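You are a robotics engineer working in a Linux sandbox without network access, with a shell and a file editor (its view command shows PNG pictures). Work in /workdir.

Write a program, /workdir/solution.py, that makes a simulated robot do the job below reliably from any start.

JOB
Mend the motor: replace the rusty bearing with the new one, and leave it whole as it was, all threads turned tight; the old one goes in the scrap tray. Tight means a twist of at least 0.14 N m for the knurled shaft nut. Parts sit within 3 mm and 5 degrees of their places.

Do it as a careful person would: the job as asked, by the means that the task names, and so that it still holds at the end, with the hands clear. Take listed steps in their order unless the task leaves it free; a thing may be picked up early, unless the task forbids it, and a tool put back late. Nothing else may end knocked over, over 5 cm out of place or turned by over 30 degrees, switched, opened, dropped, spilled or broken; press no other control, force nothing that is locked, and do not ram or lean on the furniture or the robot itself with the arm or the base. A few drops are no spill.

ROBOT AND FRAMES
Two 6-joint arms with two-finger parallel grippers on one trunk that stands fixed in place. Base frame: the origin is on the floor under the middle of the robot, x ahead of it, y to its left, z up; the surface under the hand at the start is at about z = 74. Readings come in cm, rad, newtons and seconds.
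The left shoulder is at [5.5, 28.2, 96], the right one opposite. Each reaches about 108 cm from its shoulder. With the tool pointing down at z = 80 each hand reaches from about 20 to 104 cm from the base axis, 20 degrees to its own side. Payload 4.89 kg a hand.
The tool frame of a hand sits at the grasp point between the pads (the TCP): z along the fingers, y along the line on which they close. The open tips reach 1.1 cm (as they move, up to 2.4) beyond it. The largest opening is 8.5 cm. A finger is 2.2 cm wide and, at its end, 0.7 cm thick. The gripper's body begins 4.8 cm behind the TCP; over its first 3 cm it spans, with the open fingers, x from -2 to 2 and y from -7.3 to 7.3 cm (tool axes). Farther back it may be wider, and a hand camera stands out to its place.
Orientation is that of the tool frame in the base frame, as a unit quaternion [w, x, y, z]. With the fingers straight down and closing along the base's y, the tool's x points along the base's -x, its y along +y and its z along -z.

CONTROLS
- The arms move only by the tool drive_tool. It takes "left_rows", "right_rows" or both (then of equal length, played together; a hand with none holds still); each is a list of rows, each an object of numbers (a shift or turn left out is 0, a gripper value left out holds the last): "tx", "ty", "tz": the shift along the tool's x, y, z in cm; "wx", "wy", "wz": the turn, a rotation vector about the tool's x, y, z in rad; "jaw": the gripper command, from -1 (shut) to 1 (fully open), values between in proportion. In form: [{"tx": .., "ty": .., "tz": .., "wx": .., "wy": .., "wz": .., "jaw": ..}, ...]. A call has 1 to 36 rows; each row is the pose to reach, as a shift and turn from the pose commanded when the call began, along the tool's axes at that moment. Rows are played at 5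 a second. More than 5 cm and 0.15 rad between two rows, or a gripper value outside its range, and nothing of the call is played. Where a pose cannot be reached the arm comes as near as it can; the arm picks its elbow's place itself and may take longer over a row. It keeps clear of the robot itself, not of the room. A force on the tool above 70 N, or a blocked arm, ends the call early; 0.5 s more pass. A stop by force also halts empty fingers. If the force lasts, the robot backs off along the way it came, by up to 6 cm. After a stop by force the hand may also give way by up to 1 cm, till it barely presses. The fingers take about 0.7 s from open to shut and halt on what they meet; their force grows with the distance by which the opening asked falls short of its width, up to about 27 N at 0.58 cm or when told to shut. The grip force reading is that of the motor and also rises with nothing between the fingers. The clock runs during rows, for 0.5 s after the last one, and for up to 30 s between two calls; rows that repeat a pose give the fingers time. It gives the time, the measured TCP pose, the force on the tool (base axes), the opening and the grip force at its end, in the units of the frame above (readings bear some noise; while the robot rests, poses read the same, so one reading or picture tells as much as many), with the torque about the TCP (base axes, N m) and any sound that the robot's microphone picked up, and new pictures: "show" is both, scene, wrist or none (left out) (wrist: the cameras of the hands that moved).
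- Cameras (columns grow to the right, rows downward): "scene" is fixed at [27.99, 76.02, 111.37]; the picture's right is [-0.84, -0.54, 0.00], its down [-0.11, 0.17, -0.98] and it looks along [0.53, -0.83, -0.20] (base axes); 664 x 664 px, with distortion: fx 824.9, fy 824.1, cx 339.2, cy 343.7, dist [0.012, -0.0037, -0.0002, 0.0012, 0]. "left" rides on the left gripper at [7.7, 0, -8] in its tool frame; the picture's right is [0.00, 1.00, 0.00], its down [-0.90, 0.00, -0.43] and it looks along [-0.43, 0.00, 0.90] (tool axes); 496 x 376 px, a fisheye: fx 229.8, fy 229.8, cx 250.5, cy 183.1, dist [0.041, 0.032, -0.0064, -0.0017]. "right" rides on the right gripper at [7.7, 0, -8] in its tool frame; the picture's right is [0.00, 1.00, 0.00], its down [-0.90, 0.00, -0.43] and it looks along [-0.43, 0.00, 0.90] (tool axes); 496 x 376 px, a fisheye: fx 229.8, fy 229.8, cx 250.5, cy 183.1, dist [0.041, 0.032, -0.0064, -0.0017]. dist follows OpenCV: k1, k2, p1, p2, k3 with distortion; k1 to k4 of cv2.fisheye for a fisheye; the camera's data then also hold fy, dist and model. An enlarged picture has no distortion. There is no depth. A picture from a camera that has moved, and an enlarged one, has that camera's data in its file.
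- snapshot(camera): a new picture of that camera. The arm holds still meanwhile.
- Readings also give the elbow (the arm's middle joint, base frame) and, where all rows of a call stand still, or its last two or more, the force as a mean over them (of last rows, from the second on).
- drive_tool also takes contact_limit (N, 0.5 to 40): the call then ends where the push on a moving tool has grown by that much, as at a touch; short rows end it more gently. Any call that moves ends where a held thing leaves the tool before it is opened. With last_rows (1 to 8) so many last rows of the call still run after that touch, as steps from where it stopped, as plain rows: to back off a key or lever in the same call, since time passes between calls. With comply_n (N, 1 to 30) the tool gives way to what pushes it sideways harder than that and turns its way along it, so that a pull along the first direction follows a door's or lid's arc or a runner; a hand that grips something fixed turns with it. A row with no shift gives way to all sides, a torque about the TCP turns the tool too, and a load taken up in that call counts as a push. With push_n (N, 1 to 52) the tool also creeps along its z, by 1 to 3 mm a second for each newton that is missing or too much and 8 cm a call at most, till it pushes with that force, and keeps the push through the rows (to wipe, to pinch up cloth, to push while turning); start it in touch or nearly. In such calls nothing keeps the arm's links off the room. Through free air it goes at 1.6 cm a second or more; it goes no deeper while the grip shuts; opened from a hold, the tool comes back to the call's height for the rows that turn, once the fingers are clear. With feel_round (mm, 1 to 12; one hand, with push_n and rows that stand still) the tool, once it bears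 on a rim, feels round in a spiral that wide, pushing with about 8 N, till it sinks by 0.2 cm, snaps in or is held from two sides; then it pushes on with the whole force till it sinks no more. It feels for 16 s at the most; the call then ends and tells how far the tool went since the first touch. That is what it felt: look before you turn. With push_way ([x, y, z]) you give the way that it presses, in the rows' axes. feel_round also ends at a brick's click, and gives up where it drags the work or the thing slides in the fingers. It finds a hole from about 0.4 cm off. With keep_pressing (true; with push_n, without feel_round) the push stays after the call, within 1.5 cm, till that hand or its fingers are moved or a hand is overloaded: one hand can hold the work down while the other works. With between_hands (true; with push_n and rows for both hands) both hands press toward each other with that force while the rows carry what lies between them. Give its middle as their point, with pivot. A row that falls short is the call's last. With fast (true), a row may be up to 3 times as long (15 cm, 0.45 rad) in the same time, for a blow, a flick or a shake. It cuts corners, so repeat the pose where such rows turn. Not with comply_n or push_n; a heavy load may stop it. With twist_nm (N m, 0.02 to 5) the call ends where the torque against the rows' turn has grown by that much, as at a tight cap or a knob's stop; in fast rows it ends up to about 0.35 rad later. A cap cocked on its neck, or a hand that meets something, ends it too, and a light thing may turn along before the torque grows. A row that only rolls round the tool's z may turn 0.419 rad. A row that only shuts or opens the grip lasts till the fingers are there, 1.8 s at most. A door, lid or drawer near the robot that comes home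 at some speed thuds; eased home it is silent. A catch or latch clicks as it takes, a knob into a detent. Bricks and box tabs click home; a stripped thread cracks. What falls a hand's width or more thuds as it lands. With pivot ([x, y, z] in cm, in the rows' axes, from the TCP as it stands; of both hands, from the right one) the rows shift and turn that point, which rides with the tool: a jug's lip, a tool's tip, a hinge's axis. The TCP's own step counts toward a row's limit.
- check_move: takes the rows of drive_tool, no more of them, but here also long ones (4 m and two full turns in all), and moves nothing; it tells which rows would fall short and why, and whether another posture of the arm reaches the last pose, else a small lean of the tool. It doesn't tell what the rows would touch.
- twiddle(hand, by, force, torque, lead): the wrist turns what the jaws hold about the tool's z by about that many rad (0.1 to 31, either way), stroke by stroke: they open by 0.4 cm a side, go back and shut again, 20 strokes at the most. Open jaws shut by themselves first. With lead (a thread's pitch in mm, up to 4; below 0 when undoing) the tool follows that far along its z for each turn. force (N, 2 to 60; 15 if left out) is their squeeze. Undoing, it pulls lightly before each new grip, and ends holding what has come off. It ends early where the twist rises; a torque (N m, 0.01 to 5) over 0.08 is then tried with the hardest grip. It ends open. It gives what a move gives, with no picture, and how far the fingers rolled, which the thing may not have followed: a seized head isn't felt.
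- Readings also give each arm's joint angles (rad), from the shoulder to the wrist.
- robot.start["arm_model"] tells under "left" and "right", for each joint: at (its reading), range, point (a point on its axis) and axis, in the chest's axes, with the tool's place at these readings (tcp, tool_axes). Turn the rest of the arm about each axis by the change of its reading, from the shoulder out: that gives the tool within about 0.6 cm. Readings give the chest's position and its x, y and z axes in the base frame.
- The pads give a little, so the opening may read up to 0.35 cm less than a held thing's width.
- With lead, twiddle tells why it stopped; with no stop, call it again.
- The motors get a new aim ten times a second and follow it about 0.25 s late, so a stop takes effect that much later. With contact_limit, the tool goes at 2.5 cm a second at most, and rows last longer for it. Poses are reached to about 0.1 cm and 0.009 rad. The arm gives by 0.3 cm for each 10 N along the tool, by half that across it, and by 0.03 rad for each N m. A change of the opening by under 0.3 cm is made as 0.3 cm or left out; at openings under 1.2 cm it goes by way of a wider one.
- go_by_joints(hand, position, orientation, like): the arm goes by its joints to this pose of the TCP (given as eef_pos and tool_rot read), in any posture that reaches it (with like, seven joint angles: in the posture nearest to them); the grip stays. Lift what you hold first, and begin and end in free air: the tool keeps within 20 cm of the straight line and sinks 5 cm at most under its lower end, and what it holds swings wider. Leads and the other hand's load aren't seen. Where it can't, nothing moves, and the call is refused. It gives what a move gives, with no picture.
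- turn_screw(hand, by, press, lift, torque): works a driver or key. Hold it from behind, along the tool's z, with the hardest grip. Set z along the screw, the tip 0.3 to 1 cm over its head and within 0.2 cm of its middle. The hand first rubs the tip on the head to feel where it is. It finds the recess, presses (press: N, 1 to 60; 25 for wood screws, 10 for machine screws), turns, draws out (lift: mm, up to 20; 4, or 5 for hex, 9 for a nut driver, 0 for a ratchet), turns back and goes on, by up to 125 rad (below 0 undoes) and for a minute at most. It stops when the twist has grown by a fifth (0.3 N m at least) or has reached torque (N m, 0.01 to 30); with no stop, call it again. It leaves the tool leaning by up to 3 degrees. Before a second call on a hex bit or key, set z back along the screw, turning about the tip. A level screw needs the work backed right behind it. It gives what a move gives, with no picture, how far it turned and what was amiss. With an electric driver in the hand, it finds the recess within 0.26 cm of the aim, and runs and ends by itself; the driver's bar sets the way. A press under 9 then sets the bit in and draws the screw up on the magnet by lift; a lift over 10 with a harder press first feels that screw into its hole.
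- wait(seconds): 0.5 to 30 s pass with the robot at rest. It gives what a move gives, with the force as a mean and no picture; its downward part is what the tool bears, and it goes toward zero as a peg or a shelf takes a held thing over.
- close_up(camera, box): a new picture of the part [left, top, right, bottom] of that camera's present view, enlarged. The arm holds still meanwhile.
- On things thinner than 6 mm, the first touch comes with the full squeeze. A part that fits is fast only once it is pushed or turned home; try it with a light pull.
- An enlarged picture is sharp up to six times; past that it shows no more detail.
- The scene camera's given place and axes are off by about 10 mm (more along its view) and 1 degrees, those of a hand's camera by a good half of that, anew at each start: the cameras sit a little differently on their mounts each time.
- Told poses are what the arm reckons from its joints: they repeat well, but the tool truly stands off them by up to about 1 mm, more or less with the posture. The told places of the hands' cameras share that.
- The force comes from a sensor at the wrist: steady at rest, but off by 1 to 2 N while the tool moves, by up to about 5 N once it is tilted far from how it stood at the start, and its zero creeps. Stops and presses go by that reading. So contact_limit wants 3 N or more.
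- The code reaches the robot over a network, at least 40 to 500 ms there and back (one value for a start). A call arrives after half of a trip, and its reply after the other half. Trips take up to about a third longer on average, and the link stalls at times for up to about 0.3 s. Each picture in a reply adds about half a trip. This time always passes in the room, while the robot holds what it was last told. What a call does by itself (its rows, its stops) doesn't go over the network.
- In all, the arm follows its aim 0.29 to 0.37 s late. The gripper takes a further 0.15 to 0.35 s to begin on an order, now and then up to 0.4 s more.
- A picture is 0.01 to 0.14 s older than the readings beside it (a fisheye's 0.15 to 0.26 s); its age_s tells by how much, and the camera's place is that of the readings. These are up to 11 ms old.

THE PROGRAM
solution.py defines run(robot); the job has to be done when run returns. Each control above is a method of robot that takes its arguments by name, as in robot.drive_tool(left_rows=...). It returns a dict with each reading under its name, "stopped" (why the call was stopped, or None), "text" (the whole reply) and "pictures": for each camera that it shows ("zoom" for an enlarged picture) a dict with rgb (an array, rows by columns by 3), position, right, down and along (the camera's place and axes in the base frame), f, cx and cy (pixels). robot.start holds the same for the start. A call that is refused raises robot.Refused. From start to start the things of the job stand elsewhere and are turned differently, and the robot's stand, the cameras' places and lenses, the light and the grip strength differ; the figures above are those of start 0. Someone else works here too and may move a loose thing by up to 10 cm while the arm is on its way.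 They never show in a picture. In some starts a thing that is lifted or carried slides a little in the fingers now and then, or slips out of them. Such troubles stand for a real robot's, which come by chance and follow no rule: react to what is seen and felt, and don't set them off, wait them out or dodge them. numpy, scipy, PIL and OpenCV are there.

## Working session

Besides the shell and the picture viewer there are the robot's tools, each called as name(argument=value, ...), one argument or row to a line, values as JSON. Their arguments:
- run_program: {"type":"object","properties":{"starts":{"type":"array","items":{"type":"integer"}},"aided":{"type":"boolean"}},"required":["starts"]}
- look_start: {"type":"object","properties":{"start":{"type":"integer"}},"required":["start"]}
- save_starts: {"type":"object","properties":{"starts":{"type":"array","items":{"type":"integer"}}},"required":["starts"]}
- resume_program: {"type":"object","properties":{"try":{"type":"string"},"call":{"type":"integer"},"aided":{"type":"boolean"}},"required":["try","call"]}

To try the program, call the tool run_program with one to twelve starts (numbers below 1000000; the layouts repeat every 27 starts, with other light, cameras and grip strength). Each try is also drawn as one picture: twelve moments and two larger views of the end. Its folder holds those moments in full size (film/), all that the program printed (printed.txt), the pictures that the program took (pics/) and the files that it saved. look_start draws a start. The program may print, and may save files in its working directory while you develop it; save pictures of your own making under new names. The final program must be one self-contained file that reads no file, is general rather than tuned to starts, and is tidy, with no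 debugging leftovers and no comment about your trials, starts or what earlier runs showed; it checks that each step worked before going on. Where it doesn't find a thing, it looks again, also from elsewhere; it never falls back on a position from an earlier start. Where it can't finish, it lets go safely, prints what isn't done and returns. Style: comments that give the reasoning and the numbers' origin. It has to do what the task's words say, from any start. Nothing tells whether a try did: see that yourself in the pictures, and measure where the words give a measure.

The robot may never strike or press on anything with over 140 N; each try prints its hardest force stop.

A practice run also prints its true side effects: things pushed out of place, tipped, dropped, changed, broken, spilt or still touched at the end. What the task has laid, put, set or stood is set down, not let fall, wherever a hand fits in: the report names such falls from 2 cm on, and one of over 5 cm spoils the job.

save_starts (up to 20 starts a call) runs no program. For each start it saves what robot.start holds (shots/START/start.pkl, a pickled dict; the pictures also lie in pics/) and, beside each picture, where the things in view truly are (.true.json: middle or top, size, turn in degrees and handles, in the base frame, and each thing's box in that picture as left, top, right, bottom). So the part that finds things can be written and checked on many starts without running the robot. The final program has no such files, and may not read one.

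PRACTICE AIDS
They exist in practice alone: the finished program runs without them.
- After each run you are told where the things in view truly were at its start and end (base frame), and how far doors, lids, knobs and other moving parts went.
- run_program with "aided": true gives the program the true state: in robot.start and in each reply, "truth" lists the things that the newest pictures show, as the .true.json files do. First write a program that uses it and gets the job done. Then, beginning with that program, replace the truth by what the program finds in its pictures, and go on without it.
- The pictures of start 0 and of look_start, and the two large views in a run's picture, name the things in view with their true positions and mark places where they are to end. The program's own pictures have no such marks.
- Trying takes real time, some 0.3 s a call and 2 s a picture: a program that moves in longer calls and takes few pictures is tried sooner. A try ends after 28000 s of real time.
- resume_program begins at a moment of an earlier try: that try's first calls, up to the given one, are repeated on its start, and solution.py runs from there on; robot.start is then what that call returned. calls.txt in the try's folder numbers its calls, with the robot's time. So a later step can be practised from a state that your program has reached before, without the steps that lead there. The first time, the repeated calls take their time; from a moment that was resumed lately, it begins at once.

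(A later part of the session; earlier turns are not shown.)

View /workdir/dev/a.png

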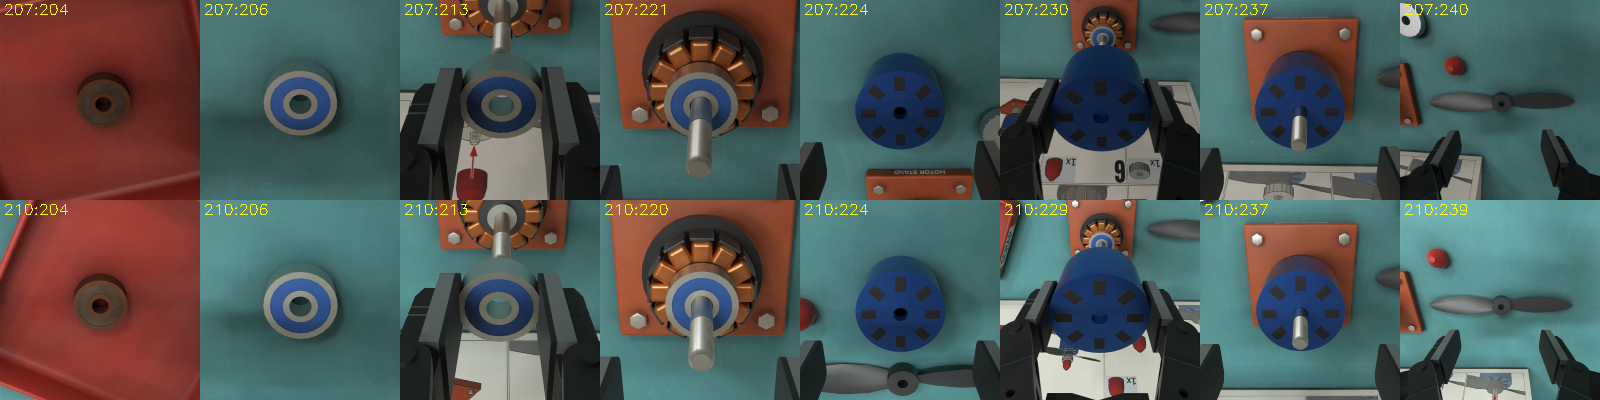

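run_program(
  starts=[212,213,214,215,216,217,218,219],
)

```text
start 212: the program ran to its end; ended at 676 s after 325 calls; force stops 0; side effects: none; picture: runs/025_start212/film.png
truly, at the start (base frame, cm): new bearing middle [83.7, 12.9, 74.5], turned -38.0 degrees; motor bell middle [85.5, 22.5, 80.0], turned -90.0 degrees; long propeller middle [85.5, 22.5, 82.4], turned -90.0 degrees; knurled shaft nut middle [85.5, 22.5, 83.7], turned -90.0 degrees; spinner cap middle [85.5, 22.5, 85.6], turned -90.0 degrees; mend scrap top [75.3, -0.5, 74.4], turned 53.0 degrees; round cell middle [69.5, -31.5, 78.1], turned 90.0 degrees; scrap tray middle [75.3, -0.5, 75.4], turned 53.0 degrees
truly, at the end (base frame, cm): new bearing middle [85.5, 22.5, 80.7], turned -23.0 degrees; motor bell middle [85.5, 22.5, 80.0], turned -90.0 degrees; long propeller middle [85.6, 22.5, 82.4], turned -90.0 degrees; knurled shaft nut middle [85.5, 22.5, 83.7], turned -114.0 degrees; spinner cap middle [85.5, 22.5, 85.6], turned -90.0 degrees; rusty bearing middle [76.0, -0.5, 74.9], turned -90.0 degrees; mend scrap top [75.3, -0.5, 74.4], turned 53.0 degrees; round cell middle [69.5, -41.5, 78.1], turned 90.0 degrees; round cell middle [69.5, -46.5, 78.1], turned 90.0 degrees; round cell middle [69.5, -36.5, 78.1], turned 90.0 degrees; round cell middle [69.5, -31.5, 78.1], turned 90.0 degrees; round cell middle [74.5, -41.5, 78.1], turned 90.0 degrees; round cell middle [74.5, -46.5, 78.1], turned 90.0 degrees; round cell middle [74.5, -36.5, 78.1], turned 90.0 degrees; cell holder middle [72.0, -39.0, 75.1], turned -90.0 degrees; round cell middle [74.5, -31.5, 78.1], turned 90.0 degrees
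Looking for the new bearing.
Done: find the motor, the new bearing and the tray
Done: take off the spinner cap
Done: take off the shaft nut
Done: take off the propeller
Done: take off the motor bell
Done: put the rusty bearing in the tray
Done: put on the new bearing
Done: put on the motor bell
Done: put on the propeller
The nut is tight at 0.45 N m.
Done: put on the shaft nut
Done: put on the spinner cap
Done: set the propeller as it was

start 213: the program ran to its end; ended at 905 s after 375 calls; force stops 0; side effects: none; picture: runs/025_start213/film.png
truly, at the start (base frame, cm): new bearing middle [85.7, -2.8, 74.5], turned -35.0 degrees; motor bell middle [80.5, 12.5, 80.0], turned -90.0 degrees; long propeller middle [80.5, 12.5, 82.4], turned -90.0 degrees; knurled shaft nut middle [80.5, 12.5, 83.7], turned -90.0 degrees; spinner cap middle [80.5, 12.5, 85.6], turned -90.0 degrees; mend scrap top [73.5, -9.8, 74.4], turned -114.0 degrees; scrap tray middle [73.5, -9.8, 75.4], turned -114.0 degrees; round cell middle [64.5, -41.5, 78.1], turned 90.0 degrees; round cell middle [69.5, -41.5, 78.1], turned 90.0 degrees
truly, at the end (base frame, cm): new bearing middle [80.5, 12.5, 80.7], turned -23.0 degrees; motor bell middle [80.5, 12.5, 80.0], turned -90.0 degrees; long propeller middle [80.5, 12.5, 82.4], turned -90.0 degrees; knurled shaft nut middle [80.5, 12.5, 83.7], turned -114.0 degrees; spinner cap middle [80.5, 12.5, 85.6], turned -90.0 degrees; rusty bearing middle [74.6, -10.1, 74.9], turned -90.0 degrees; mend scrap top [73.5, -9.8, 74.4], turned -114.0 degrees; round cell middle [64.5, -41.5, 78.1], turned 90.0 degrees; round cell middle [64.5, -46.5, 78.1], turned 90.0 degrees; round cell middle [64.5, -51.5, 78.1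], turned 90.0 degrees; round cell middle [69.5, -41.5, 78.1], turned 90.0 degrees; round cell middle [69.5, -46.5, 78.1], turned 90.0 degrees; round cell middle [64.5, -56.5, 78.1], turned 90.0 degrees; cell holder middle [67.0, -49.0, 75.1], turned -90.0 degrees; round cell middle [69.5, -56.5, 78.1], turned 90.0 degrees; red tape gun middle [59.9, 72.2, 76.9], turned 5.0 degrees
Looking for the new bearing.
Done: find the motor, the new bearing and the tray
Done: take off the spinner cap
Done: take off the shaft nut
Done: take off the propeller
Done: take off the motor bell
Done: put the rusty bearing in the tray
Trying again: the fingers did not close on the new bearing.
Looking for the new bearing.
Done: put on the new bearing
Done: put on the motor bell
Done: put on the propeller
The nut is tight at 0.40 N m.
Done: put on the shaft nut
Done: put on the spinner cap
Done: set the propeller as it was

start 214: the program ran to its end; ended at 701 s after 329 calls; force stops 0; side effects: none; picture: runs/025_start214/film.png
truly, at the start (base frame, cm): new bearing middle [73.8, 6.0, 74.5], turned 41.0 degrees; motor bell middle [80.5, 17.5, 80.0], turned -90.0 degrees; long propeller middle [80.5, 17.5, 82.4], turned -90.0 degrees; knurled shaft nut middle [80.5, 17.5, 83.7], turned -90.0 degrees; spinner cap middle [80.5, 17.5, 85.6], turned -90.0 degrees; mend scrap top [80.5, -12.5, 74.4], turned -90.0 degrees; round cell middle [64.5, -36.5, 78.1], turned 90.0 degrees; round cell middle [69.5, -36.5, 78.1], turned 90.0 degrees; round cell middle [64.5, -41.5, 78.1], turned 90.0 degrees
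truly, at the end (base frame, cm): new bearing middle [80.5, 17.5, 80.7], turned 40.0 degrees; motor bell middle [80.5, 17.5, 80.0], turned -90.0 degrees; long propeller middle [80.5, 17.5, 82.4], turned -90.0 degrees; knurled shaft nut middle [80.5, 17.5, 83.7], turned -114.0 degrees; spinner cap middle [80.5, 17.5, 85.6], turned -90.0 degrees; rusty bearing middle [81.1, -12.9, 74.9], turned -122.0 degrees; mend scrap top [80.5, -12.5, 74.4], turned -90.0 degrees; round cell middle [64.5, -41.5, 78.1], turned 90.0 degrees; round cell middle [64.5, -46.5, 78.1], turned 90.0 degrees; round cell middle [64.5, -36.5, 78.1], turned 90.0 degrees; round cell middle [64.5, -51.5, 78.1], turned 90.0 degrees; round cell middle [69.5, -41.5, 78.1], turned 90.0 degrees; round cell middle [69.5, -46.5, 78.1], turned 90.0 degrees; round cell middle [69.5, -36.5, 78.1], turned 90.0 degrees; cell holder middle [67.0, -44.0, 75.1], turned -90.0 degrees; round cell middle [69.5, -51.5, 78.1], turned 90.0 degrees
Looking for the new bearing.
Done: find the motor, the new bearing and the tray
Done: take off the spinner cap
Done: take off the shaft nut
Done: take off the propeller
Done: take off the motor bell
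Trying again: the rusty bearing slipped out of the fingers.
Looking for the rusty bearing.
Done: put the rusty bearing in the tray
Done: put on the new bearing
Done: put on the motor bell
Done: put on the propeller
The nut is tight at 0.31 N m.
Done: put on the shaft nut
Done: put on the spinner cap
Done: set the propeller as it was

start 215: the program ran to its end; ended at 672 s after 330 calls; force stops 0; side effects: none; picture: runs/025_start215/film.png
truly, at the start (base frame, cm): new bearing middle [63.0, -3.3, 74.5], turned 103.0 degrees; motor bell middle [75.5, 2.5, 80.0], turned -90.0 degrees; long propeller middle [75.5, 2.5, 82.4], turned -90.0 degrees; knurled shaft nut middle [75.5, 2.5, 83.7], turned -90.0 degrees; spinner cap middle [75.5, 2.5, 85.6], turned -90.0 degrees; mend scrap top [75.5, -27.5, 74.4], turned -90.0 degrees; motor leaflet middle [89.4, 8.9, 88.2], turned -86.0 degrees; scrap tray middle [75.5, -27.5, 75.4], turned -90.0 degrees; round cell middle [59.5, -51.5, 78.1], turned 90.0 degrees; round cell middle [64.5, -51.5, 78.1], turned 90.0 degrees
truly, at the end (base frame, cm): motor bell middle [75.5, 2.5, 80.0], turned -90.0 degrees; long propeller middle [75.5, 2.5, 82.4], turned -90.0 degrees; knurled shaft nut middle [75.5, 2.5, 83.7], turned -69.0 degrees; spinner cap middle [75.5, 2.5, 85.6], turned -90.0 degrees; rusty bearing middle [76.0, -26.4, 74.9], turned -133.0 degrees; mend scrap top [75.5, -27.5, 74.4], turned -90.0 degrees; round cell middle [59.5, -51.5, 78.1], turned 90.0 degrees; round cell middle [64.5, -51.5, 78.1], turned 90.0 degrees; round cell middle [59.5, -56.5, 78.1], turned 90.0 degrees; round cell middle [64.5, -56.5, 78.1], turned 90.0 degrees; round cell middle [59.5, -61.5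, 78.1], turned 90.0 degrees; red tape gun middle [54.9, 62.2, 76.9], turned 5.0 degrees; round cell middle [64.5, -61.5, 78.1], turned 90.0 degrees; cell holder middle [62.0, -59.0, 75.1], turned -90.0 degrees; round cell middle [59.5, -66.5, 78.1], turned 90.0 degrees; round cell middle [64.5, -66.5, 78.1], turned 90.0 degrees
Looking for the new bearing.
Done: find the motor, the new bearing and the tray
Done: take off the spinner cap
Done: take off the shaft nut
Done: take off the propeller
Done: take off the motor bell
Done: put the rusty bearing in the tray
Done: put on the new bearing
Done: put on the motor bell
Done: put on the propeller
Trying again: the fingers did not close on the shaft nut.
Looking for the shaft nut.
The nut is tight at 0.35 N m.
Done: put on the shaft nut
Done: put on the spinner cap
Done: set the propeller as it was

start 216: the program ran to its end; ended at 757 s after 339 calls; force stops 0; side effects: none; picture: runs/025_start216/film.png
truly, at the start (base frame, cm): new bearing middle [73.2, 7.2, 74.5], turned -152.0 degrees; motor bell middle [75.5, 17.5, 80.0], turned -90.0 degrees; long propeller middle [75.5, 17.5, 82.4], turned -90.0 degrees; knurled shaft nut middle [75.5, 17.5, 83.7], turned -90.0 degrees; spinner cap middle [75.5, 17.5, 85.6], turned -90.0 degrees; mend scrap top [75.5, -12.5, 74.4], turned -90.0 degrees; round cell middle [59.5, -36.5, 78.1], turned 90.0 degrees; round cell middle [64.5, -36.5, 78.1], turned 90.0 degrees; scrap tray middle [75.5, -12.5, 75.4], turned -90.0 degrees; round cell middle [59.5, -41.5, 78.1], turned 90.0 degrees; round cell middle [64.5, -41.5, 78.1], turned 90.0 degrees; motor leaflet middle [90.4, 17.4, 88.2], turned -90.0 degrees; red tape gun middle [54.9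, 77.2, 76.9], turned 5.0 degrees
truly, at the end (base frame, cm): motor bell middle [75.5, 17.5, 80.0], turned -90.0 degrees; long propeller middle [75.4, 17.5, 82.4], turned -91.0 degrees; knurled shaft nut middle [75.5, 17.5, 83.7], turned -114.0 degrees; spinner cap middle [75.5, 17.5, 85.6], turned -104.0 degrees; rusty bearing middle [75.4, -11.5, 74.9], turned -81.0 degrees; mend scrap top [75.5, -12.5, 74.4], turned -90.0 degrees; round cell middle [59.5, -41.5, 78.1], turned 90.0 degrees; round cell middle [59.5, -46.5, 78.1], turned 90.0 degrees; round cell middle [59.5, -36.5, 78.1], turned 90.0 degrees; round cell middle [59.5, -51.5, 78.1], turned 90.0 degrees; round cell middle [64.5, -41.5, 78.1], turned 90.0 degrees; round cell middle [64.5, -46.5, 78.1], turned 90.0 degrees; round cell middle [64.5, -36.5, 78.1], turned 90.0 degrees; round cell middle [64.5, -51.5, 78.1], turned 90.0 degrees; cell holder middle [62.0, -44.0, 75.1], turned -90.0 degrees; link frame middle [75.5, -44.0, 74.8], turned -90.0 degrees
Looking for the new bearing.
Done: find the motor, the new bearing and the tray
Done: take off the spinner cap
Done: take off the shaft nut
Done: take off the propeller
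Done: take off the motor bell
Done: put the rusty bearing in the tray
Done: put on the new bearing
Done: put on the motor bell
Trying again: the fingers did not close on the propeller.
Looking for the propeller.
Done: put on the propeller
The nut is tight at 0.31 N m.
Done: put on the shaft nut
Done: put on the spinner cap
Done: set the propeller as it was

start 217: the program ran to its end; ended at 646 s after 326 calls; force stops 0; side effects: none; picture: runs/025_start217/film.png
truly, at the start (base frame, cm): new bearing middle [70.3, -1.6, 74.5], turned -51.0 degrees; motor bell middle [80.5, 2.5, 80.0], turned -90.0 degrees; long propeller middle [80.5, 2.5, 82.4], turned -90.0 degrees; knurled shaft nut middle [80.5, 2.5, 83.7], turned -90.0 degrees; spinner cap middle [80.5, 2.5, 85.6], turned -90.0 degrees; mend scrap top [80.5, -27.5, 74.4], turned -90.0 degrees; round cell middle [64.5, -51.5, 78.1], turned 90.0 degrees; round cell middle [69.5, -51.5, 78.1], turned 90.0 degrees; round cell middle [64.5, -56.5, 78.1], turned 90.0 degrees
truly, at the end (base frame, cm): new bearing middle [80.5, 2.5, 80.7], turned -52.0 degrees; motor bell middle [80.5, 2.5, 80.0], turned -91.0 degrees; long propeller middle [80.4, 2.5, 82.4], turned -90.0 degrees; knurled shaft nut middle [80.5, 2.5, 83.7], turned -114.0 degrees; spinner cap middle [80.5, 2.5, 85.6], turned -90.0 degrees; rusty bearing middle [80.5, -26.3, 74.9], turned -118.0 degrees; mend scrap top [80.5, -27.5, 74.4], turned -90.0 degrees; round cell middle [64.5, -51.5, 78.1], turned 90.0 degrees; round cell middle [64.5, -56.5, 78.1], turned 90.0 degrees; round cell middle [69.5, -51.5, 78.1], turned 90.0 degrees; round cell middle [69.5, -56.5, 78.1], turned 90.0 degrees; round cell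 middle [64.5, -61.5, 78.1], turned 90.0 degrees; red tape gun middle [59.9, 62.2, 76.9], turned 5.0 degrees; cell holder middle [67.0, -59.0, 75.1], turned -90.0 degrees; round cell middle [69.5, -61.5, 78.1], turned 90.0 degrees; round cell middle [64.5, -66.5, 78.1], turned 90.0 degrees
Looking for the new bearing.
Done: find the motor, the new bearing and the tray
Done: take off the spinner cap
Done: take off the shaft nut
Done: take off the propeller
Done: take off the motor bell
Done: put the rusty bearing in the tray
Done: put on the new bearing
Done: put on the motor bell
Done: put on the propeller
The nut is tight at 0.31 N m.
Done: put on the shaft nut
Done: put on the spinner cap
Done: set the propeller as it was

start 218: the program ran to its end; ended at 720 s after 361 calls; force stops 0; side effects: none; picture: runs/025_start218/film.png
truly, at the start (base frame, cm): new bearing middle [69.8, -4.8, 74.5], turned 16.0 degrees; motor bell middle [80.5, 17.5, 80.0], turned -90.0 degrees; long propeller middle [80.5, 17.5, 82.4], turned -90.0 degrees; knurled shaft nut middle [80.5, 17.5, 83.7], turned -90.0 degrees; spinner cap middle [80.5, 17.5, 85.6], turned -90.0 degrees; mend scrap top [82.8, -1.5, 74.4], turned -19.0 degrees; round cell middle [64.5, -36.5, 78.1], turned 90.0 degrees; round cell middle [69.5, -36.5, 78.1], turned 90.0 degrees; round cell middle [64.5, -41.5, 78.1], turned 90.0 degrees; motor leaflet middle [100.9, 17.5, 88.2], turned -90.0 degrees; round cell middle [69.5, -41.5, 78.1], turned 90.0 degrees; scrap tray middle [82.8, -1.5, 75.4], turned -19.0 degrees
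truly, at the end (base frame, cm): new bearing middle [80.5, 17.5, 80.7], turned 23.0 degrees; motor bell middle [80.6, 17.5, 80.0], turned -90.0 degrees; long propeller middle [80.5, 17.5, 82.4], turned -90.0 degrees; knurled shaft nut middle [80.5, 17.5, 83.7], turned -113.0 degrees; spinner cap middle [80.5, 17.5, 85.6], turned -71.0 degrees; rusty bearing middle [83.0, -1.1, 74.9], turned -90.0 degrees; mend scrap top [82.8, -1.5, 74.4], turned -19.0 degrees; round cell middle [64.5, -41.5, 78.1], turned 90.0 degrees; round cell middle [64.5, -46.5, 78.1], turned 90.0 degrees; round cell middle [64.5, -36.5, 78.1], turned 90.0 degrees; round cell middle [64.5, -51.5, 78.1], turned 90.0 degrees; round cell middle [69.5, -41.5, 78.1], turned 90.0 degrees; round cell middle [69.5, -46.5, 78.1], turned 90.0 degrees; round cell middle [69.5, -36.5, 78.1], turned 90.0 degrees; cell holder middle [67.0, -44.0, 75.1], turned -90.0 degrees; round cell middle [69.5, -51.5, 78.1], turned 90.0 degrees
Looking for the new bearing.
Done: find the motor, the new bearing and the tray
Done: take off the spinner cap
Done: take off the shaft nut
Done: take off the propeller
Done: take off the motor bell
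Done: put the rusty bearing in the tray
Done: put on the new bearing
Trying again: the motor bell slipped out of the fingers.
Looking for the motor bell.
Done: put on the motor bell
Done: put on the propeller
The nut is tight at 0.32 N m.
Done: put on the shaft nut
Done: put on the spinner cap
Done: set the propeller as it was

start 219: the program ran to its end; ended at 756 s after 315 calls; force stops 0; side effects: none; picture: runs/025_start219/film.png
truly, at the start (base frame, cm): new bearing middle [77.0, 9.3, 74.5], turned 160.0 degrees; motor bell middle [85.5, 22.5, 80.0], turned -90.0 degrees; long propeller middle [85.5, 22.5, 82.4], turned -90.0 degrees; knurled shaft nut middle [85.5, 22.5, 83.7], turned -90.0 degrees; spinner cap middle [85.5, 22.5, 85.6], turned -90.0 degrees; mend scrap top [85.5, -7.5, 74.4], turned -90.0 degrees; round cell middle [69.5, -31.5, 78.1], turned 90.0 degrees; round cell middle [74.5, -31.5, 78.1], turned 90.0 degrees; round cell middle [69.5, -36.5, 78.1], turned 90.0 degrees; round cell middle [74.5, -36.5, 78.1], turned 90.0 degrees; round cell middle [69.5, -41.5, 78.1], turned 90.0 degrees
truly, at the end (base frame, cm): new bearing middle [85.5, 22.5, 80.7], turned 158.0 degrees; motor bell middle [85.5, 22.5, 80.0], turned -90.0 degrees; long propeller middle [85.6, 22.5, 82.4], turned -90.0 degrees; knurled shaft nut middle [85.5, 22.5, 83.7], turned -114.0 degrees; spinner cap middle [85.5, 22.5, 85.6], turned -90.0 degrees; rusty bearing middle [85.3, -6.5, 74.9], turned -90.0 degrees; mend scrap top [85.5, -7.5, 74.4], turned -90.0 degrees; round cell middle [69.5, -41.5, 78.1], turned 90.0 degrees; round cell middle [69.5, -46.5, 78.1], turned 90.0 degrees; round cell middle [69.5, -36.5, 78.1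], turned 90.0 degrees; round cell middle [69.5, -31.5, 78.1], turned 90.0 degrees; round cell middle [74.5, -41.5, 78.1], turned 90.0 degrees; round cell middle [74.5, -46.5, 78.1], turned 90.0 degrees; round cell middle [74.5, -36.5, 78.1], turned 90.0 degrees; cell holder middle [72.0, -39.0, 75.1], turned -90.0 degrees; round cell middle [74.5, -31.5, 78.1], turned 90.0 degrees
Looking for the new bearing.
Done: find the motor, the new bearing and the tray
Done: take off the spinner cap
Done: take off the shaft nut
Done: take off the propeller
Done: take off the motor bell
Done: put the rusty bearing in the tray
Done: put on the new bearing
Done: put on the motor bell
Done: put on the propeller
The nut is tight at 0.46 N m.
Done: put on the shaft nut
Done: put on the spinner cap
Done: set the propeller as it was
```

```bash
cd /workdir; for d in runs/02[123]_*; do echo -n "$(basename $d) "; grep "# inspect.*shaft nut mid" $d/log.txt | tail -1 | sed 's/.*ERR//' | tr '\n' ' '; echo; done | grep -v "tyaw -11[2-6]"; python - <<'E'
import cv2,glob,numpy as np
rows=[]
for s in (215,216):
    fs=sorted(glob.glob(f'runs/025_start{s}/pics/*_zoom.png'))
    fs=[f for f in fs if 195<=int(f.split('/')[-1][:3])<=240][:6]+fs[-5:-1]
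    ims=[]
    for f in fs:
        im=cv2.resize(cv2.imread(f),(180,180)); cv2.putText(im,f'{s}:'+f.split('/')[-1][:3],(3,14),0,0.5,(0,255,255),1); ims.append(im)
    ims+=[np.zeros((180,180,3),np.uint8)]*(10-len(ims))
    rows.append(np.hstack(ims))
cv2.imwrite('dev/a.png',np.vstack(rows))
E
```

```text
021_start145  [-0.05  0.02  0.01] ttilt 0 tyaw -172.0 
021_start146  [-0.04 -0.02  0.08] ttilt 0 tyaw -111.0 
021_start150  [0.05 0.   0.05] ttilt 0 tyaw -110.0 
022_start159  [-0.04  0.06 -0.01] ttilt 0 tyaw -100.0 
022_start160  [-0.02  0.03  0.05] ttilt 0 tyaw 177.0 
022_start161  [ 0.05 -0.01  0.09] ttilt 0 tyaw -125.0 
023_start171  [-0.04  0.05  0.04] ttilt 0 tyaw -109.0 
```

View /workdir/dev/a.png

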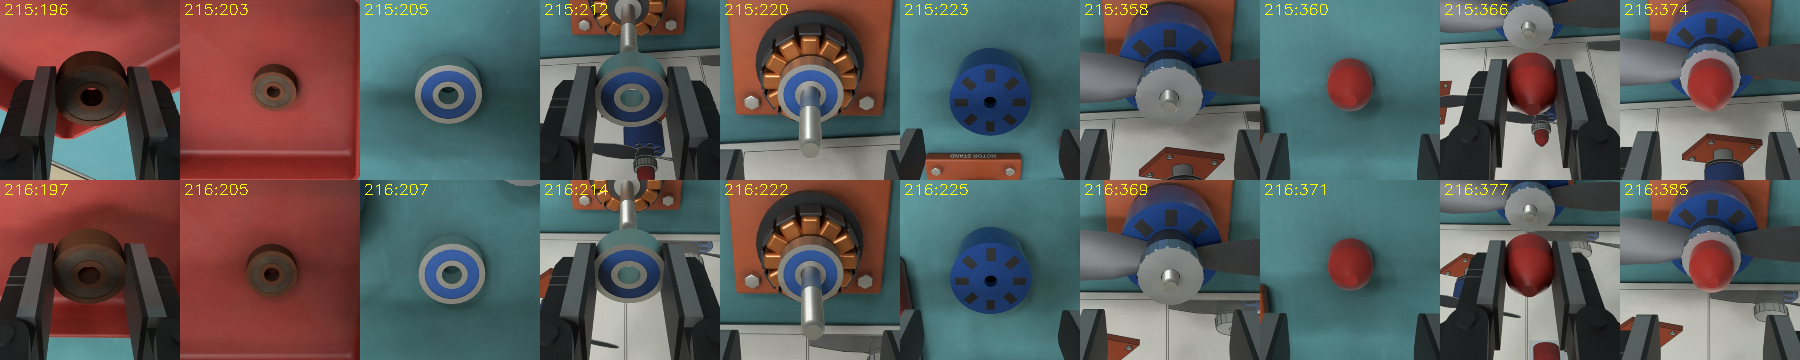

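run_program(
  starts=[220,221,222,223,224,225,226],
)

```text
start 220: the program ran to its end; ended at 729 s after 327 calls; force stops 0; side effects: none; picture: runs/026_start220/film.png
truly, at the start (base frame, cm): new bearing middle [81.5, 19.4, 74.5], turned -77.0 degrees; motor bell middle [85.5, 7.5, 80.0], turned -90.0 degrees; long propeller middle [85.5, 7.5, 82.4], turned -90.0 degrees; knurled shaft nut middle [85.5, 7.5, 83.7], turned -90.0 degrees; spinner cap middle [85.5, 7.5, 85.6], turned -90.0 degrees; mend scrap top [74.7, -13.4, 74.4], turned 159.0 degrees; scrap tray middle [74.7, -13.4, 75.4], turned 159.0 degrees
truly, at the end (base frame, cm): new bearing middle [85.5, 7.5, 80.7], turned -67.0 degrees; motor bell middle [85.5, 7.5, 80.0], turned -90.0 degrees; long propeller middle [85.6, 7.5, 82.4], turned -89.0 degrees; knurled shaft nut middle [85.5, 7.5, 83.7], turned -114.0 degrees; spinner cap middle [85.5, 7.5, 85.6], turned -90.0 degrees; rusty bearing middle [75.1, -13.5, 74.9], turned -90.0 degrees; mend scrap top [74.7, -13.4, 74.4], turned 159.0 degrees; round cell middle [69.5, -46.5, 78.1], turned 90.0 degrees; round cell middle [69.5, -51.5, 78.1], turned 90.0 degrees; round cell middle [69.5, -56.5, 78.1], turned 90.0 degrees; round cell middle [74.5, -46.5, 78.1], turned 90.0 degrees; round cell middle [74.5, -51.5, 78.1], turned 90.0 degrees; round cell middle [69.5, -61.5, 78.1], turned 90.0 degrees; cell holder middle [72.0, -54.0, 75.1], turned -90.0 degrees; round cell middle [74.5, -56.5, 78.1], turned 90.0 degrees; round cell middle [74.5, -61.5, 78.1], turned 90.0 degrees
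Looking for the new bearing.
Done: find the motor, the new bearing and the tray
Done: take off the spinner cap
Done: take off the shaft nut
Done: take off the propeller
Done: take off the motor bell
Done: put the rusty bearing in the tray
Done: put on the new bearing
Done: put on the motor bell
Done: put on the propeller
The nut is tight at 0.37 N m.
Done: put on the shaft nut
Done: put on the spinner cap
Done: set the propeller as it was

start 221: the program ran to its end; ended at 630 s after 337 calls; force stops 0; side effects: none; picture: runs/026_start221/film.png
truly, at the start (base frame, cm): new bearing middle [90.0, 9.2, 74.5], turned -20.0 degrees; motor bell middle [85.5, 22.5, 80.0], turned -90.0 degrees; long propeller middle [85.5, 22.5, 82.4], turned -90.0 degrees; knurled shaft nut middle [85.5, 22.5, 83.7], turned -90.0 degrees; spinner cap middle [85.5, 22.5, 85.6], turned -90.0 degrees; mend scrap top [85.5, -7.5, 74.4], turned -90.0 degrees; round cell middle [69.5, -31.5, 78.1], turned 90.0 degrees; round cell middle [74.5, -31.5, 78.1], turned 90.0 degrees; round cell middle [69.5, -36.5, 78.1], turned 90.0 degrees; scrap tray middle [85.5, -7.5, 75.4], turned -90.0 degrees; round cell middle [74.5, -36.5, 78.1], turned 90.0 degrees
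truly, at the end (base frame, cm): new bearing middle [85.5, 22.5, 80.7], turned -22.0 degrees; motor bell middle [85.6, 22.5, 80.0], turned -91.0 degrees; long propeller middle [85.5, 22.5, 82.4], turned -90.0 degrees; knurled shaft nut middle [85.5, 22.5, 83.7], turned -114.0 degrees; spinner cap middle [85.5, 22.5, 85.6], turned -90.0 degrees; rusty bearing middle [85.9, -6.0, 74.9], turned -90.0 degrees; mend scrap top [85.5, -7.5, 74.4], turned -90.0 degrees; round cell middle [69.5, -41.5, 78.1], turned 90.0 degrees; round cell middle [69.5, -46.5, 78.1], turned 90.0 degrees; round cell middle [69.5, -36.5, 78.1], turned 90.0 degrees; round cell middle [69.5, -31.5, 78.1], turned 90.0 degrees; round cell middle [74.5, -41.5, 78.1], turned 90.0 degrees; round cell middle [74.5, -46.5, 78.1], turned 90.0 degrees; round cell middle [74.5, -36.5, 78.1], turned 90.0 degrees; cell holder middle [72.0, -39.0, 75.1], turned -90.0 degrees; round cell middle [74.5, -31.5, 78.1], turned 90.0 degrees
Looking for the new bearing.
Done: find the motor, the new bearing and the tray
Done: take off the spinner cap
Done: take off the shaft nut
Done: take off the propeller
Done: take off the motor bell
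Done: put the rusty bearing in the tray
Done: put on the new bearing
Done: put on the motor bell
Done: put on the propeller
The nut is tight at 0.46 N m.
Done: put on the shaft nut
Done: put on the spinner cap
Done: set the propeller as it was

start 222: the program ran to its end; ended at 688 s after 326 calls; force stops 0; side effects: none; picture: runs/026_start222/film.png
truly, at the start (base frame, cm): new bearing middle [71.7, 7.3, 74.5], turned -154.0 degrees; motor bell middle [80.5, 7.5, 80.0], turned -90.0 degrees; long propeller middle [80.5, 7.5, 82.4], turned -90.0 degrees; knurled shaft nut middle [80.5, 7.5, 83.7], turned -90.0 degrees; spinner cap middle [80.5, 7.5, 85.6], turned -90.0 degrees; mend scrap top [72.4, -16.0, 74.4], turned -142.0 degrees; scrap tray middle [72.4, -16.0, 75.4], turned -142.0 degrees; round cell middle [64.5, -46.5, 78.1], turned 90.0 degrees; round cell middle [69.5, -46.5, 78.1], turned 90.0 degrees; round cell middle [64.5, -51.5, 78.1], turned 90.0 degrees; round cell middle [69.5, -51.5, 78.1], turned 90.0 degrees; round cell middle [64.5, -56.5, 78.1], turned 90.0 degrees; round cell middle [69.5, -56.5, 78.1], turned 90.0 degrees; cell holder middle [67.0, -54.0, 75.1], turned -90.0 degrees
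truly, at the end (base frame, cm): new bearing middle [80.5, 7.5, 80.7], turned -158.0 degrees; motor bell middle [80.5, 7.5, 80.0], turned -90.0 degrees; long propeller middle [80.5, 7.5, 82.4], turned -90.0 degrees; knurled shaft nut middle [80.5, 7.5, 83.7], turned -114.0 degrees; spinner cap middle [80.5, 7.5, 85.6], turned -90.0 degrees; rusty bearing middle [72.4, -16.5, 74.9], turned -90.0 degrees; mend scrap top [72.4, -16.0, 74.4], turned -142.0 degrees; round cell middle [64.5, -46.5, 78.1], turned 90.0 degrees; round cell middle [64.5, -51.5, 78.1], turned 90.0 degrees; round cell middle [69.5, -46.5, 78.1], turned 90.0 degrees; round cell middle [64.5, -56.5, 78.1], turned 90.0 degrees; round cell middle [69.5, -51.5, 78.1], turned 90.0 degrees; round cell middle [64.5, -61.5, 78.1], turned 90.0 degrees; round cell middle [69.5, -56.5, 78.1], turned 90.0 degrees; cell holder middle [67.0, -54.0, 75.1], turned -90.0 degrees; round cell middle [69.5, -61.5, 78.1], turned 90.0 degrees
Looking for the new bearing.
Done: find the motor, the new bearing and the tray
Done: take off the spinner cap
Done: take off the shaft nut
Done: take off the propeller
Done: take off the motor bell
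Done: put the rusty bearing in the tray
Trying again: the fingers did not close on the new bearing.
Looking for the new bearing.
Done: put on the new bearing
Done: put on the motor bell
Done: put on the propeller
The nut is tight at 0.39 N m.
Done: put on the shaft nut
Done: put on the spinner cap
Done: set the propeller as it was

start 223: the program ran to its end; ended at 711 s after 317 calls; force stops 0; side effects: none; picture: runs/026_start223/film.png
truly, at the start (base frame, cm): new bearing middle [67.1, 14.4, 74.5], turned -168.0 degrees; motor bell middle [75.5, 7.5, 80.0], turned -90.0 degrees; long propeller middle [75.5, 7.5, 82.4], turned -90.0 degrees; knurled shaft nut middle [75.5, 7.5, 83.7], turned -90.0 degrees; spinner cap middle [75.5, 7.5, 85.6], turned -90.0 degrees; mend scrap top [65.5, -14.2, 74.4], turned -33.0 degrees; scrap tray middle [65.5, -14.2, 75.4], turned -33.0 degrees; round cell middle [59.5, -46.5, 78.1], turned 90.0 degrees; round cell middle [64.5, -46.5, 78.1], turned 90.0 degrees; round cell middle [59.5, -51.5, 78.1], turned 90.0 degrees
truly, at the end (base frame, cm): new bearing middle [75.5, 7.5, 80.7], turned -167.0 degrees; motor bell middle [75.5, 7.5, 80.0], turned -90.0 degrees; long propeller middle [75.5, 7.5, 82.4], turned -90.0 degrees; knurled shaft nut middle [75.5, 7.5, 83.7], turned -114.0 degrees; spinner cap middle [75.5, 7.5, 85.6], turned -90.0 degrees; rusty bearing middle [66.0, -14.5, 74.9], turned -90.0 degrees; mend scrap top [65.5, -14.2, 74.4], turned -33.0 degrees; round cell middle [59.5, -46.5, 78.1], turned 90.0 degrees; round cell middle [59.5, -51.5, 78.1], turned 90.0 degrees; round cell middle [64.5, -46.5, 78.1], turned 90.0 degrees; round cell middle [64.5, -51.5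, 78.1], turned 90.0 degrees; round cell middle [59.5, -56.5, 78.1], turned 90.0 degrees; round cell middle [64.5, -56.5, 78.1], turned 90.0 degrees; cell holder middle [62.0, -54.0, 75.1], turned -90.0 degrees; round cell middle [59.5, -61.5, 78.1], turned 90.0 degrees; round cell middle [64.5, -61.5, 78.1], turned 90.0 degrees
Looking for the new bearing.
Done: find the motor, the new bearing and the tray
Done: take off the spinner cap
Done: take off the shaft nut
Done: take off the propeller
Done: take off the motor bell
Done: put the rusty bearing in the tray
Done: put on the new bearing
Done: put on the motor bell
Done: put on the propeller
The nut is tight at 0.31 N m.
Done: put on the shaft nut
Done: put on the spinner cap
Done: set the propeller as it was

start 224: the program ran to its end; ended at 669 s after 317 calls; force stops 0; side effects: none; picture: runs/026_start224/film.png
truly, at the start (base frame, cm): new bearing middle [82.9, 2.9, 74.5], turned 73.0 degrees; motor bell middle [80.5, 12.5, 80.0], turned -90.0 degrees; long propeller middle [80.5, 12.5, 82.4], turned -90.0 degrees; knurled shaft nut middle [80.5, 12.5, 83.7], turned -90.0 degrees; spinner cap middle [80.5, 12.5, 85.6], turned -90.0 degrees; mend scrap top [80.5, -17.5, 74.4], turned -90.0 degrees; round cell middle [64.5, -41.5, 78.1], turned 90.0 degrees; round cell middle [69.5, -41.5, 78.1], turned 90.0 degrees; round cell middle [64.5, -46.5, 78.1], turned 90.0 degrees; round cell middle [69.5, -46.5, 78.1], turned 90.0 degrees; round cell middle [64.5, -51.5, 78.1], turned 90.0 degrees; scrap tray middle [80.5, -17.5, 75.4], turned -90.0 degrees; round cell middle [69.5, -51.5, 78.1], turned 90.0 degrees; cell holder middle [67.0, -49.0, 75.1], turned -90.0 degrees
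truly, at the end (base frame, cm): new bearing middle [80.5, 12.5, 80.7], turned 66.0 degrees; motor bell middle [80.5, 12.5, 80.0], turned -90.0 degrees; long propeller middle [80.5, 12.5, 82.4], turned -90.0 degrees; knurled shaft nut middle [80.5, 12.5, 83.7], turned -114.0 degrees; spinner cap middle [80.5, 12.5, 85.6], turned -89.0 degrees; rusty bearing middle [80.2, -16.6, 74.9], turned -98.0 degrees; mend scrap top [80.5, -17.5, 74.4], turned -90.0 degrees; round cell middle [64.5, -41.5, 78.1], turned 90.0 degrees; round cell middle [64.5, -46.5, 78.1], turned 90.0 degrees; round cell middle [64.5, -51.5, 78.1], turned 90.0 degrees; round cell middle [69.5, -41.5, 78.1], turned 90.0 degrees; round cell middle [69.5, -46.5, 78.1], turned 90.0 degrees; round cell middle [64.5, -56.5, 78.1], turned 90.0 degrees; round cell middle [69.5, -51.5, 78.1], turned 90.0 degrees; cell holder middle [67.0, -49.0, 75.1], turned -90.0 degrees; round cell middle [69.5, -56.5, 78.1], turned 90.0 degrees
Looking for the new bearing.
Done: find the motor, the new bearing and the tray
Done: take off the spinner cap
Done: take off the shaft nut
Done: take off the propeller
Done: take off the motor bell
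Done: put the rusty bearing in the tray
Done: put on the new bearing
Done: put on the motor bell
Done: put on the propeller
The nut is tight at 0.39 N m.
Done: put on the shaft nut
Done: put on the spinner cap
Done: set the propeller as it was

start 225: the program ran to its end; ended at 610 s after 313 calls; force stops 0; side effects: none; picture: runs/026_start225/film.png
truly, at the start (base frame, cm): new bearing middle [77.5, 6.6, 74.5], turned 63.0 degrees; motor bell middle [90.5, 17.5, 80.0], turned -90.0 degrees; long propeller middle [90.5, 17.5, 82.4], turned -90.0 degrees; knurled shaft nut middle [90.5, 17.5, 83.7], turned -90.0 degrees; spinner cap middle [90.5, 17.5, 85.6], turned -90.0 degrees; mend scrap top [90.5, -12.5, 74.4], turned -90.0 degrees; round cell middle [74.5, -36.5, 78.1], turned 90.0 degrees
truly, at the end (base frame, cm): new bearing middle [90.5, 17.5, 80.7], turned 68.0 degrees; motor bell middle [90.5, 17.5, 80.0], turned -90.0 degrees; long propeller middle [90.5, 17.5, 82.4], turned -90.0 degrees; knurled shaft nut middle [90.5, 17.5, 83.7], turned -114.0 degrees; spinner cap middle [90.5, 17.5, 85.6], turned -91.0 degrees; rusty bearing middle [90.1, -11.4, 74.9], turned -104.0 degrees; mend scrap top [90.5, -12.5, 74.4], turned -90.0 degrees; round cell middle [74.5, -41.5, 78.1], turned 90.0 degrees; round cell middle [74.5, -46.5, 78.1], turned 90.0 degrees; round cell middle [74.5, -36.5, 78.1], turned 90.0 degrees; round cell middle [74.5, -51.5, 78.1], turned 90.0 degrees; round cell middle [79.5, -41.5, 78.1], turned 90.0 degrees; round cell middle [79.5, -46.5, 78.1], turned 90.0 degrees; round cell middle [79.5, -36.5, 78.1], turned 90.0 degrees; cell holder middle [77.0, -44.0, 75.1], turned -90.0 degrees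; round cell middle [79.5, -51.5, 78.1], turned 90.0 degrees
Looking for the new bearing.
Done: find the motor, the new bearing and the tray
Done: take off the spinner cap
Done: take off the shaft nut
Done: take off the propeller
Done: take off the motor bell
Done: put the rusty bearing in the tray
Done: put on the new bearing
Done: put on the motor bell
Done: put on the propeller
The nut is tight at 0.28 N m.
Done: put on the shaft nut
Done: put on the spinner cap
Done: set the propeller as it was

start 226: the program ran to its end; ended at 644 s after 317 calls; force stops 0; side effects: none; picture: runs/026_start226/film.png
truly, at the start (base frame, cm): new bearing middle [76.5, 3.2, 74.5], turned -2.0 degrees; motor bell middle [80.5, 12.5, 80.0], turned -90.0 degrees; long propeller middle [80.5, 12.5, 82.4], turned -90.0 degrees; knurled shaft nut middle [80.5, 12.5, 83.7], turned -90.0 degrees; spinner cap middle [80.5, 12.5, 85.6], turned -90.0 degrees; mend scrap top [80.5, -17.5, 74.4], turned -90.0 degrees; round cell middle [64.5, -41.5, 78.1], turned 90.0 degrees; round cell middle [69.5, -41.5, 78.1], turned 90.0 degrees; round cell middle [64.5, -46.5, 78.1], turned 90.0 degrees; round cell middle [69.5, -46.5, 78.1], turned 90.0 degrees
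truly, at the end (base frame, cm): new bearing middle [80.5, 12.5, 80.7], turned -2.0 degrees; motor bell middle [80.5, 12.5, 80.0], turned -90.0 degrees; long propeller middle [80.4, 12.5, 82.4], turned -91.0 degrees; knurled shaft nut middle [80.5, 12.5, 83.7], turned -114.0 degrees; spinner cap middle [80.5, 12.5, 85.6], turned -90.0 degrees; rusty bearing middle [80.8, -16.4, 74.9], turned -90.0 degrees; mend scrap top [80.5, -17.5, 74.4], turned -90.0 degrees; round cell middle [64.5, -41.5, 78.1], turned 90.0 degrees; round cell middle [64.5, -46.5, 78.1], turned 90.0 degrees; round cell middle [64.5, -51.5, 78.1], turned 90.0 degrees; round cell middle [69.5, -41.5, 78.1], turned 90.0 degrees; round cell middle [69.5, -46.5, 78.1], turned 90.0 degrees; round cell middle [64.5, -56.5, 78.1], turned 90.0 degrees; round cell middle [69.5, -51.5, 78.1], turned 90.0 degrees; cell holder middle [67.0, -49.0, 75.1], turned -90.0 degrees; round cell middle [69.5, -56.5, 78.1], turned 90.0 degrees
Looking for the new bearing.
Done: find the motor, the new bearing and the tray
Done: take off the spinner cap
Done: take off the shaft nut
Done: take off the propeller
Done: take off the motor bell
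Done: put the rusty bearing in the tray
Done: put on the new bearing
Done: put on the motor bell
Done: put on the propeller
The nut is tight at 0.34 N m.
Done: put on the shaft nut
Done: put on the spinner cap
Done: set the propeller as it was
```

```bash
cd /workdir; md5sum solution.py runs/02[456]_*/solution.py | cut -c1-32 | sort | uniq -c; cat runs/02[456]_*/printed.txt | grep -v "^Done" | sed 's/tight at.*/tight/' | sort | uniq -c; cat runs/02[456]_*/printed.txt | grep -o "0\.[0-9]* N m" | sort | sed -n '1p;$p'; python - <<'E'
import cv2,glob,numpy as np
ims=[]
for d in sorted(glob.glob('runs/02[456]_*')):
    im=cv2.imread(sorted(glob.glob(d+'/film/*.png'))[-1]); im=cv2.resize(im,(270,270),interpolation=cv2.INTER_AREA)
    cv2.putText(im,d[-3:],(3,16),0,0.6,(0,255,255),2); ims.append(im)
ims.append(np.zeros_like(ims[0]))
cv2.imwrite('dev/a.png',np.vstack([np.hstack(ims[i:i+7]) for i in range(0,28,7)]))
E
```

```text
     28 93368cd89130e3037c9738ff43ca0287
      2 Looking for the motor bell.
     29 Looking for the new bearing.
      1 Looking for the propeller.
      1 Looking for the rusty bearing.
      1 Looking for the shaft nut.
      2 Looking for the spinner cap.
     27 The nut is tight
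      2 Trying again: the fingers did not close on the new bearing.
      1 Trying again: the fingers did not close on the propeller.
      1 Trying again: the fingers did not close on the shaft nut.
      1 Trying again: the motor bell slipped out of the fingers.
      1 Trying again: the rusty bearing slipped out of the fingers.
      1 Trying again: the shaft nut slipped out of the fingers.
0.28 N m
0.46 N m
```

View /workdir/dev/a.png

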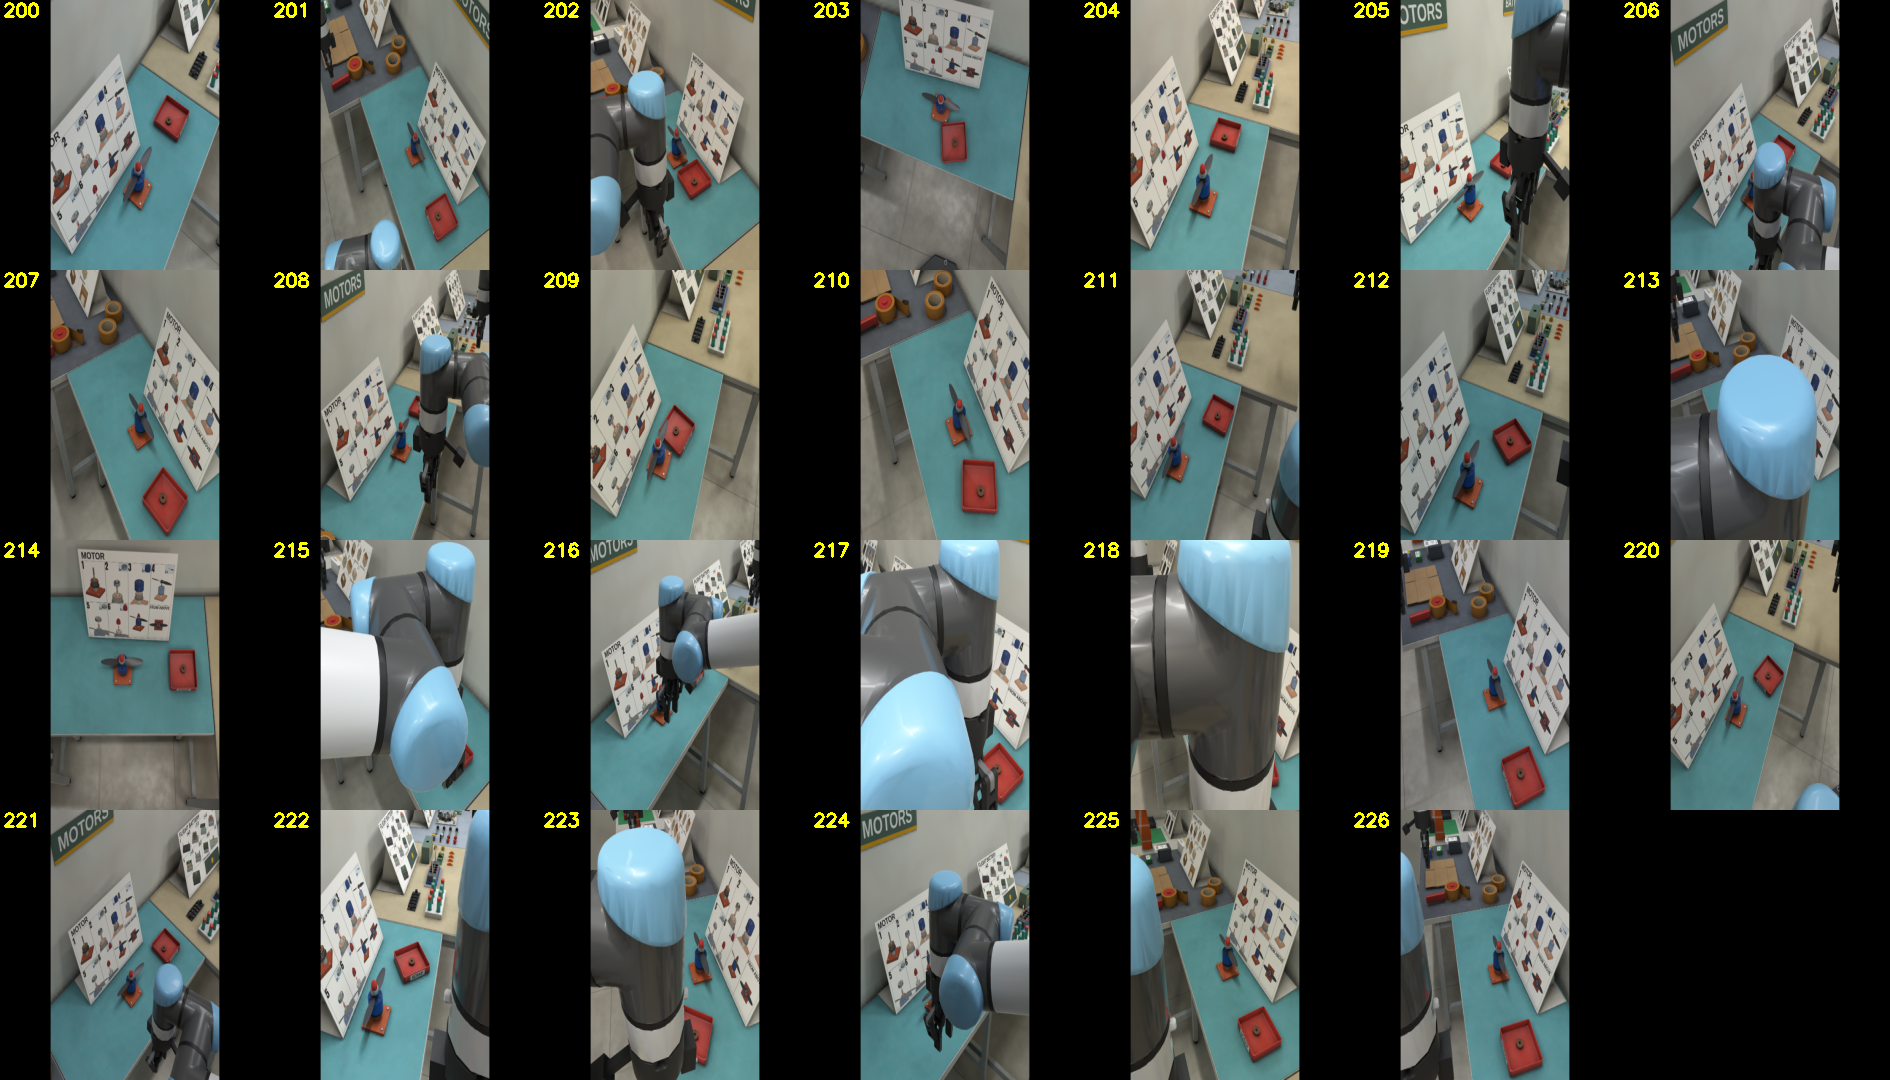

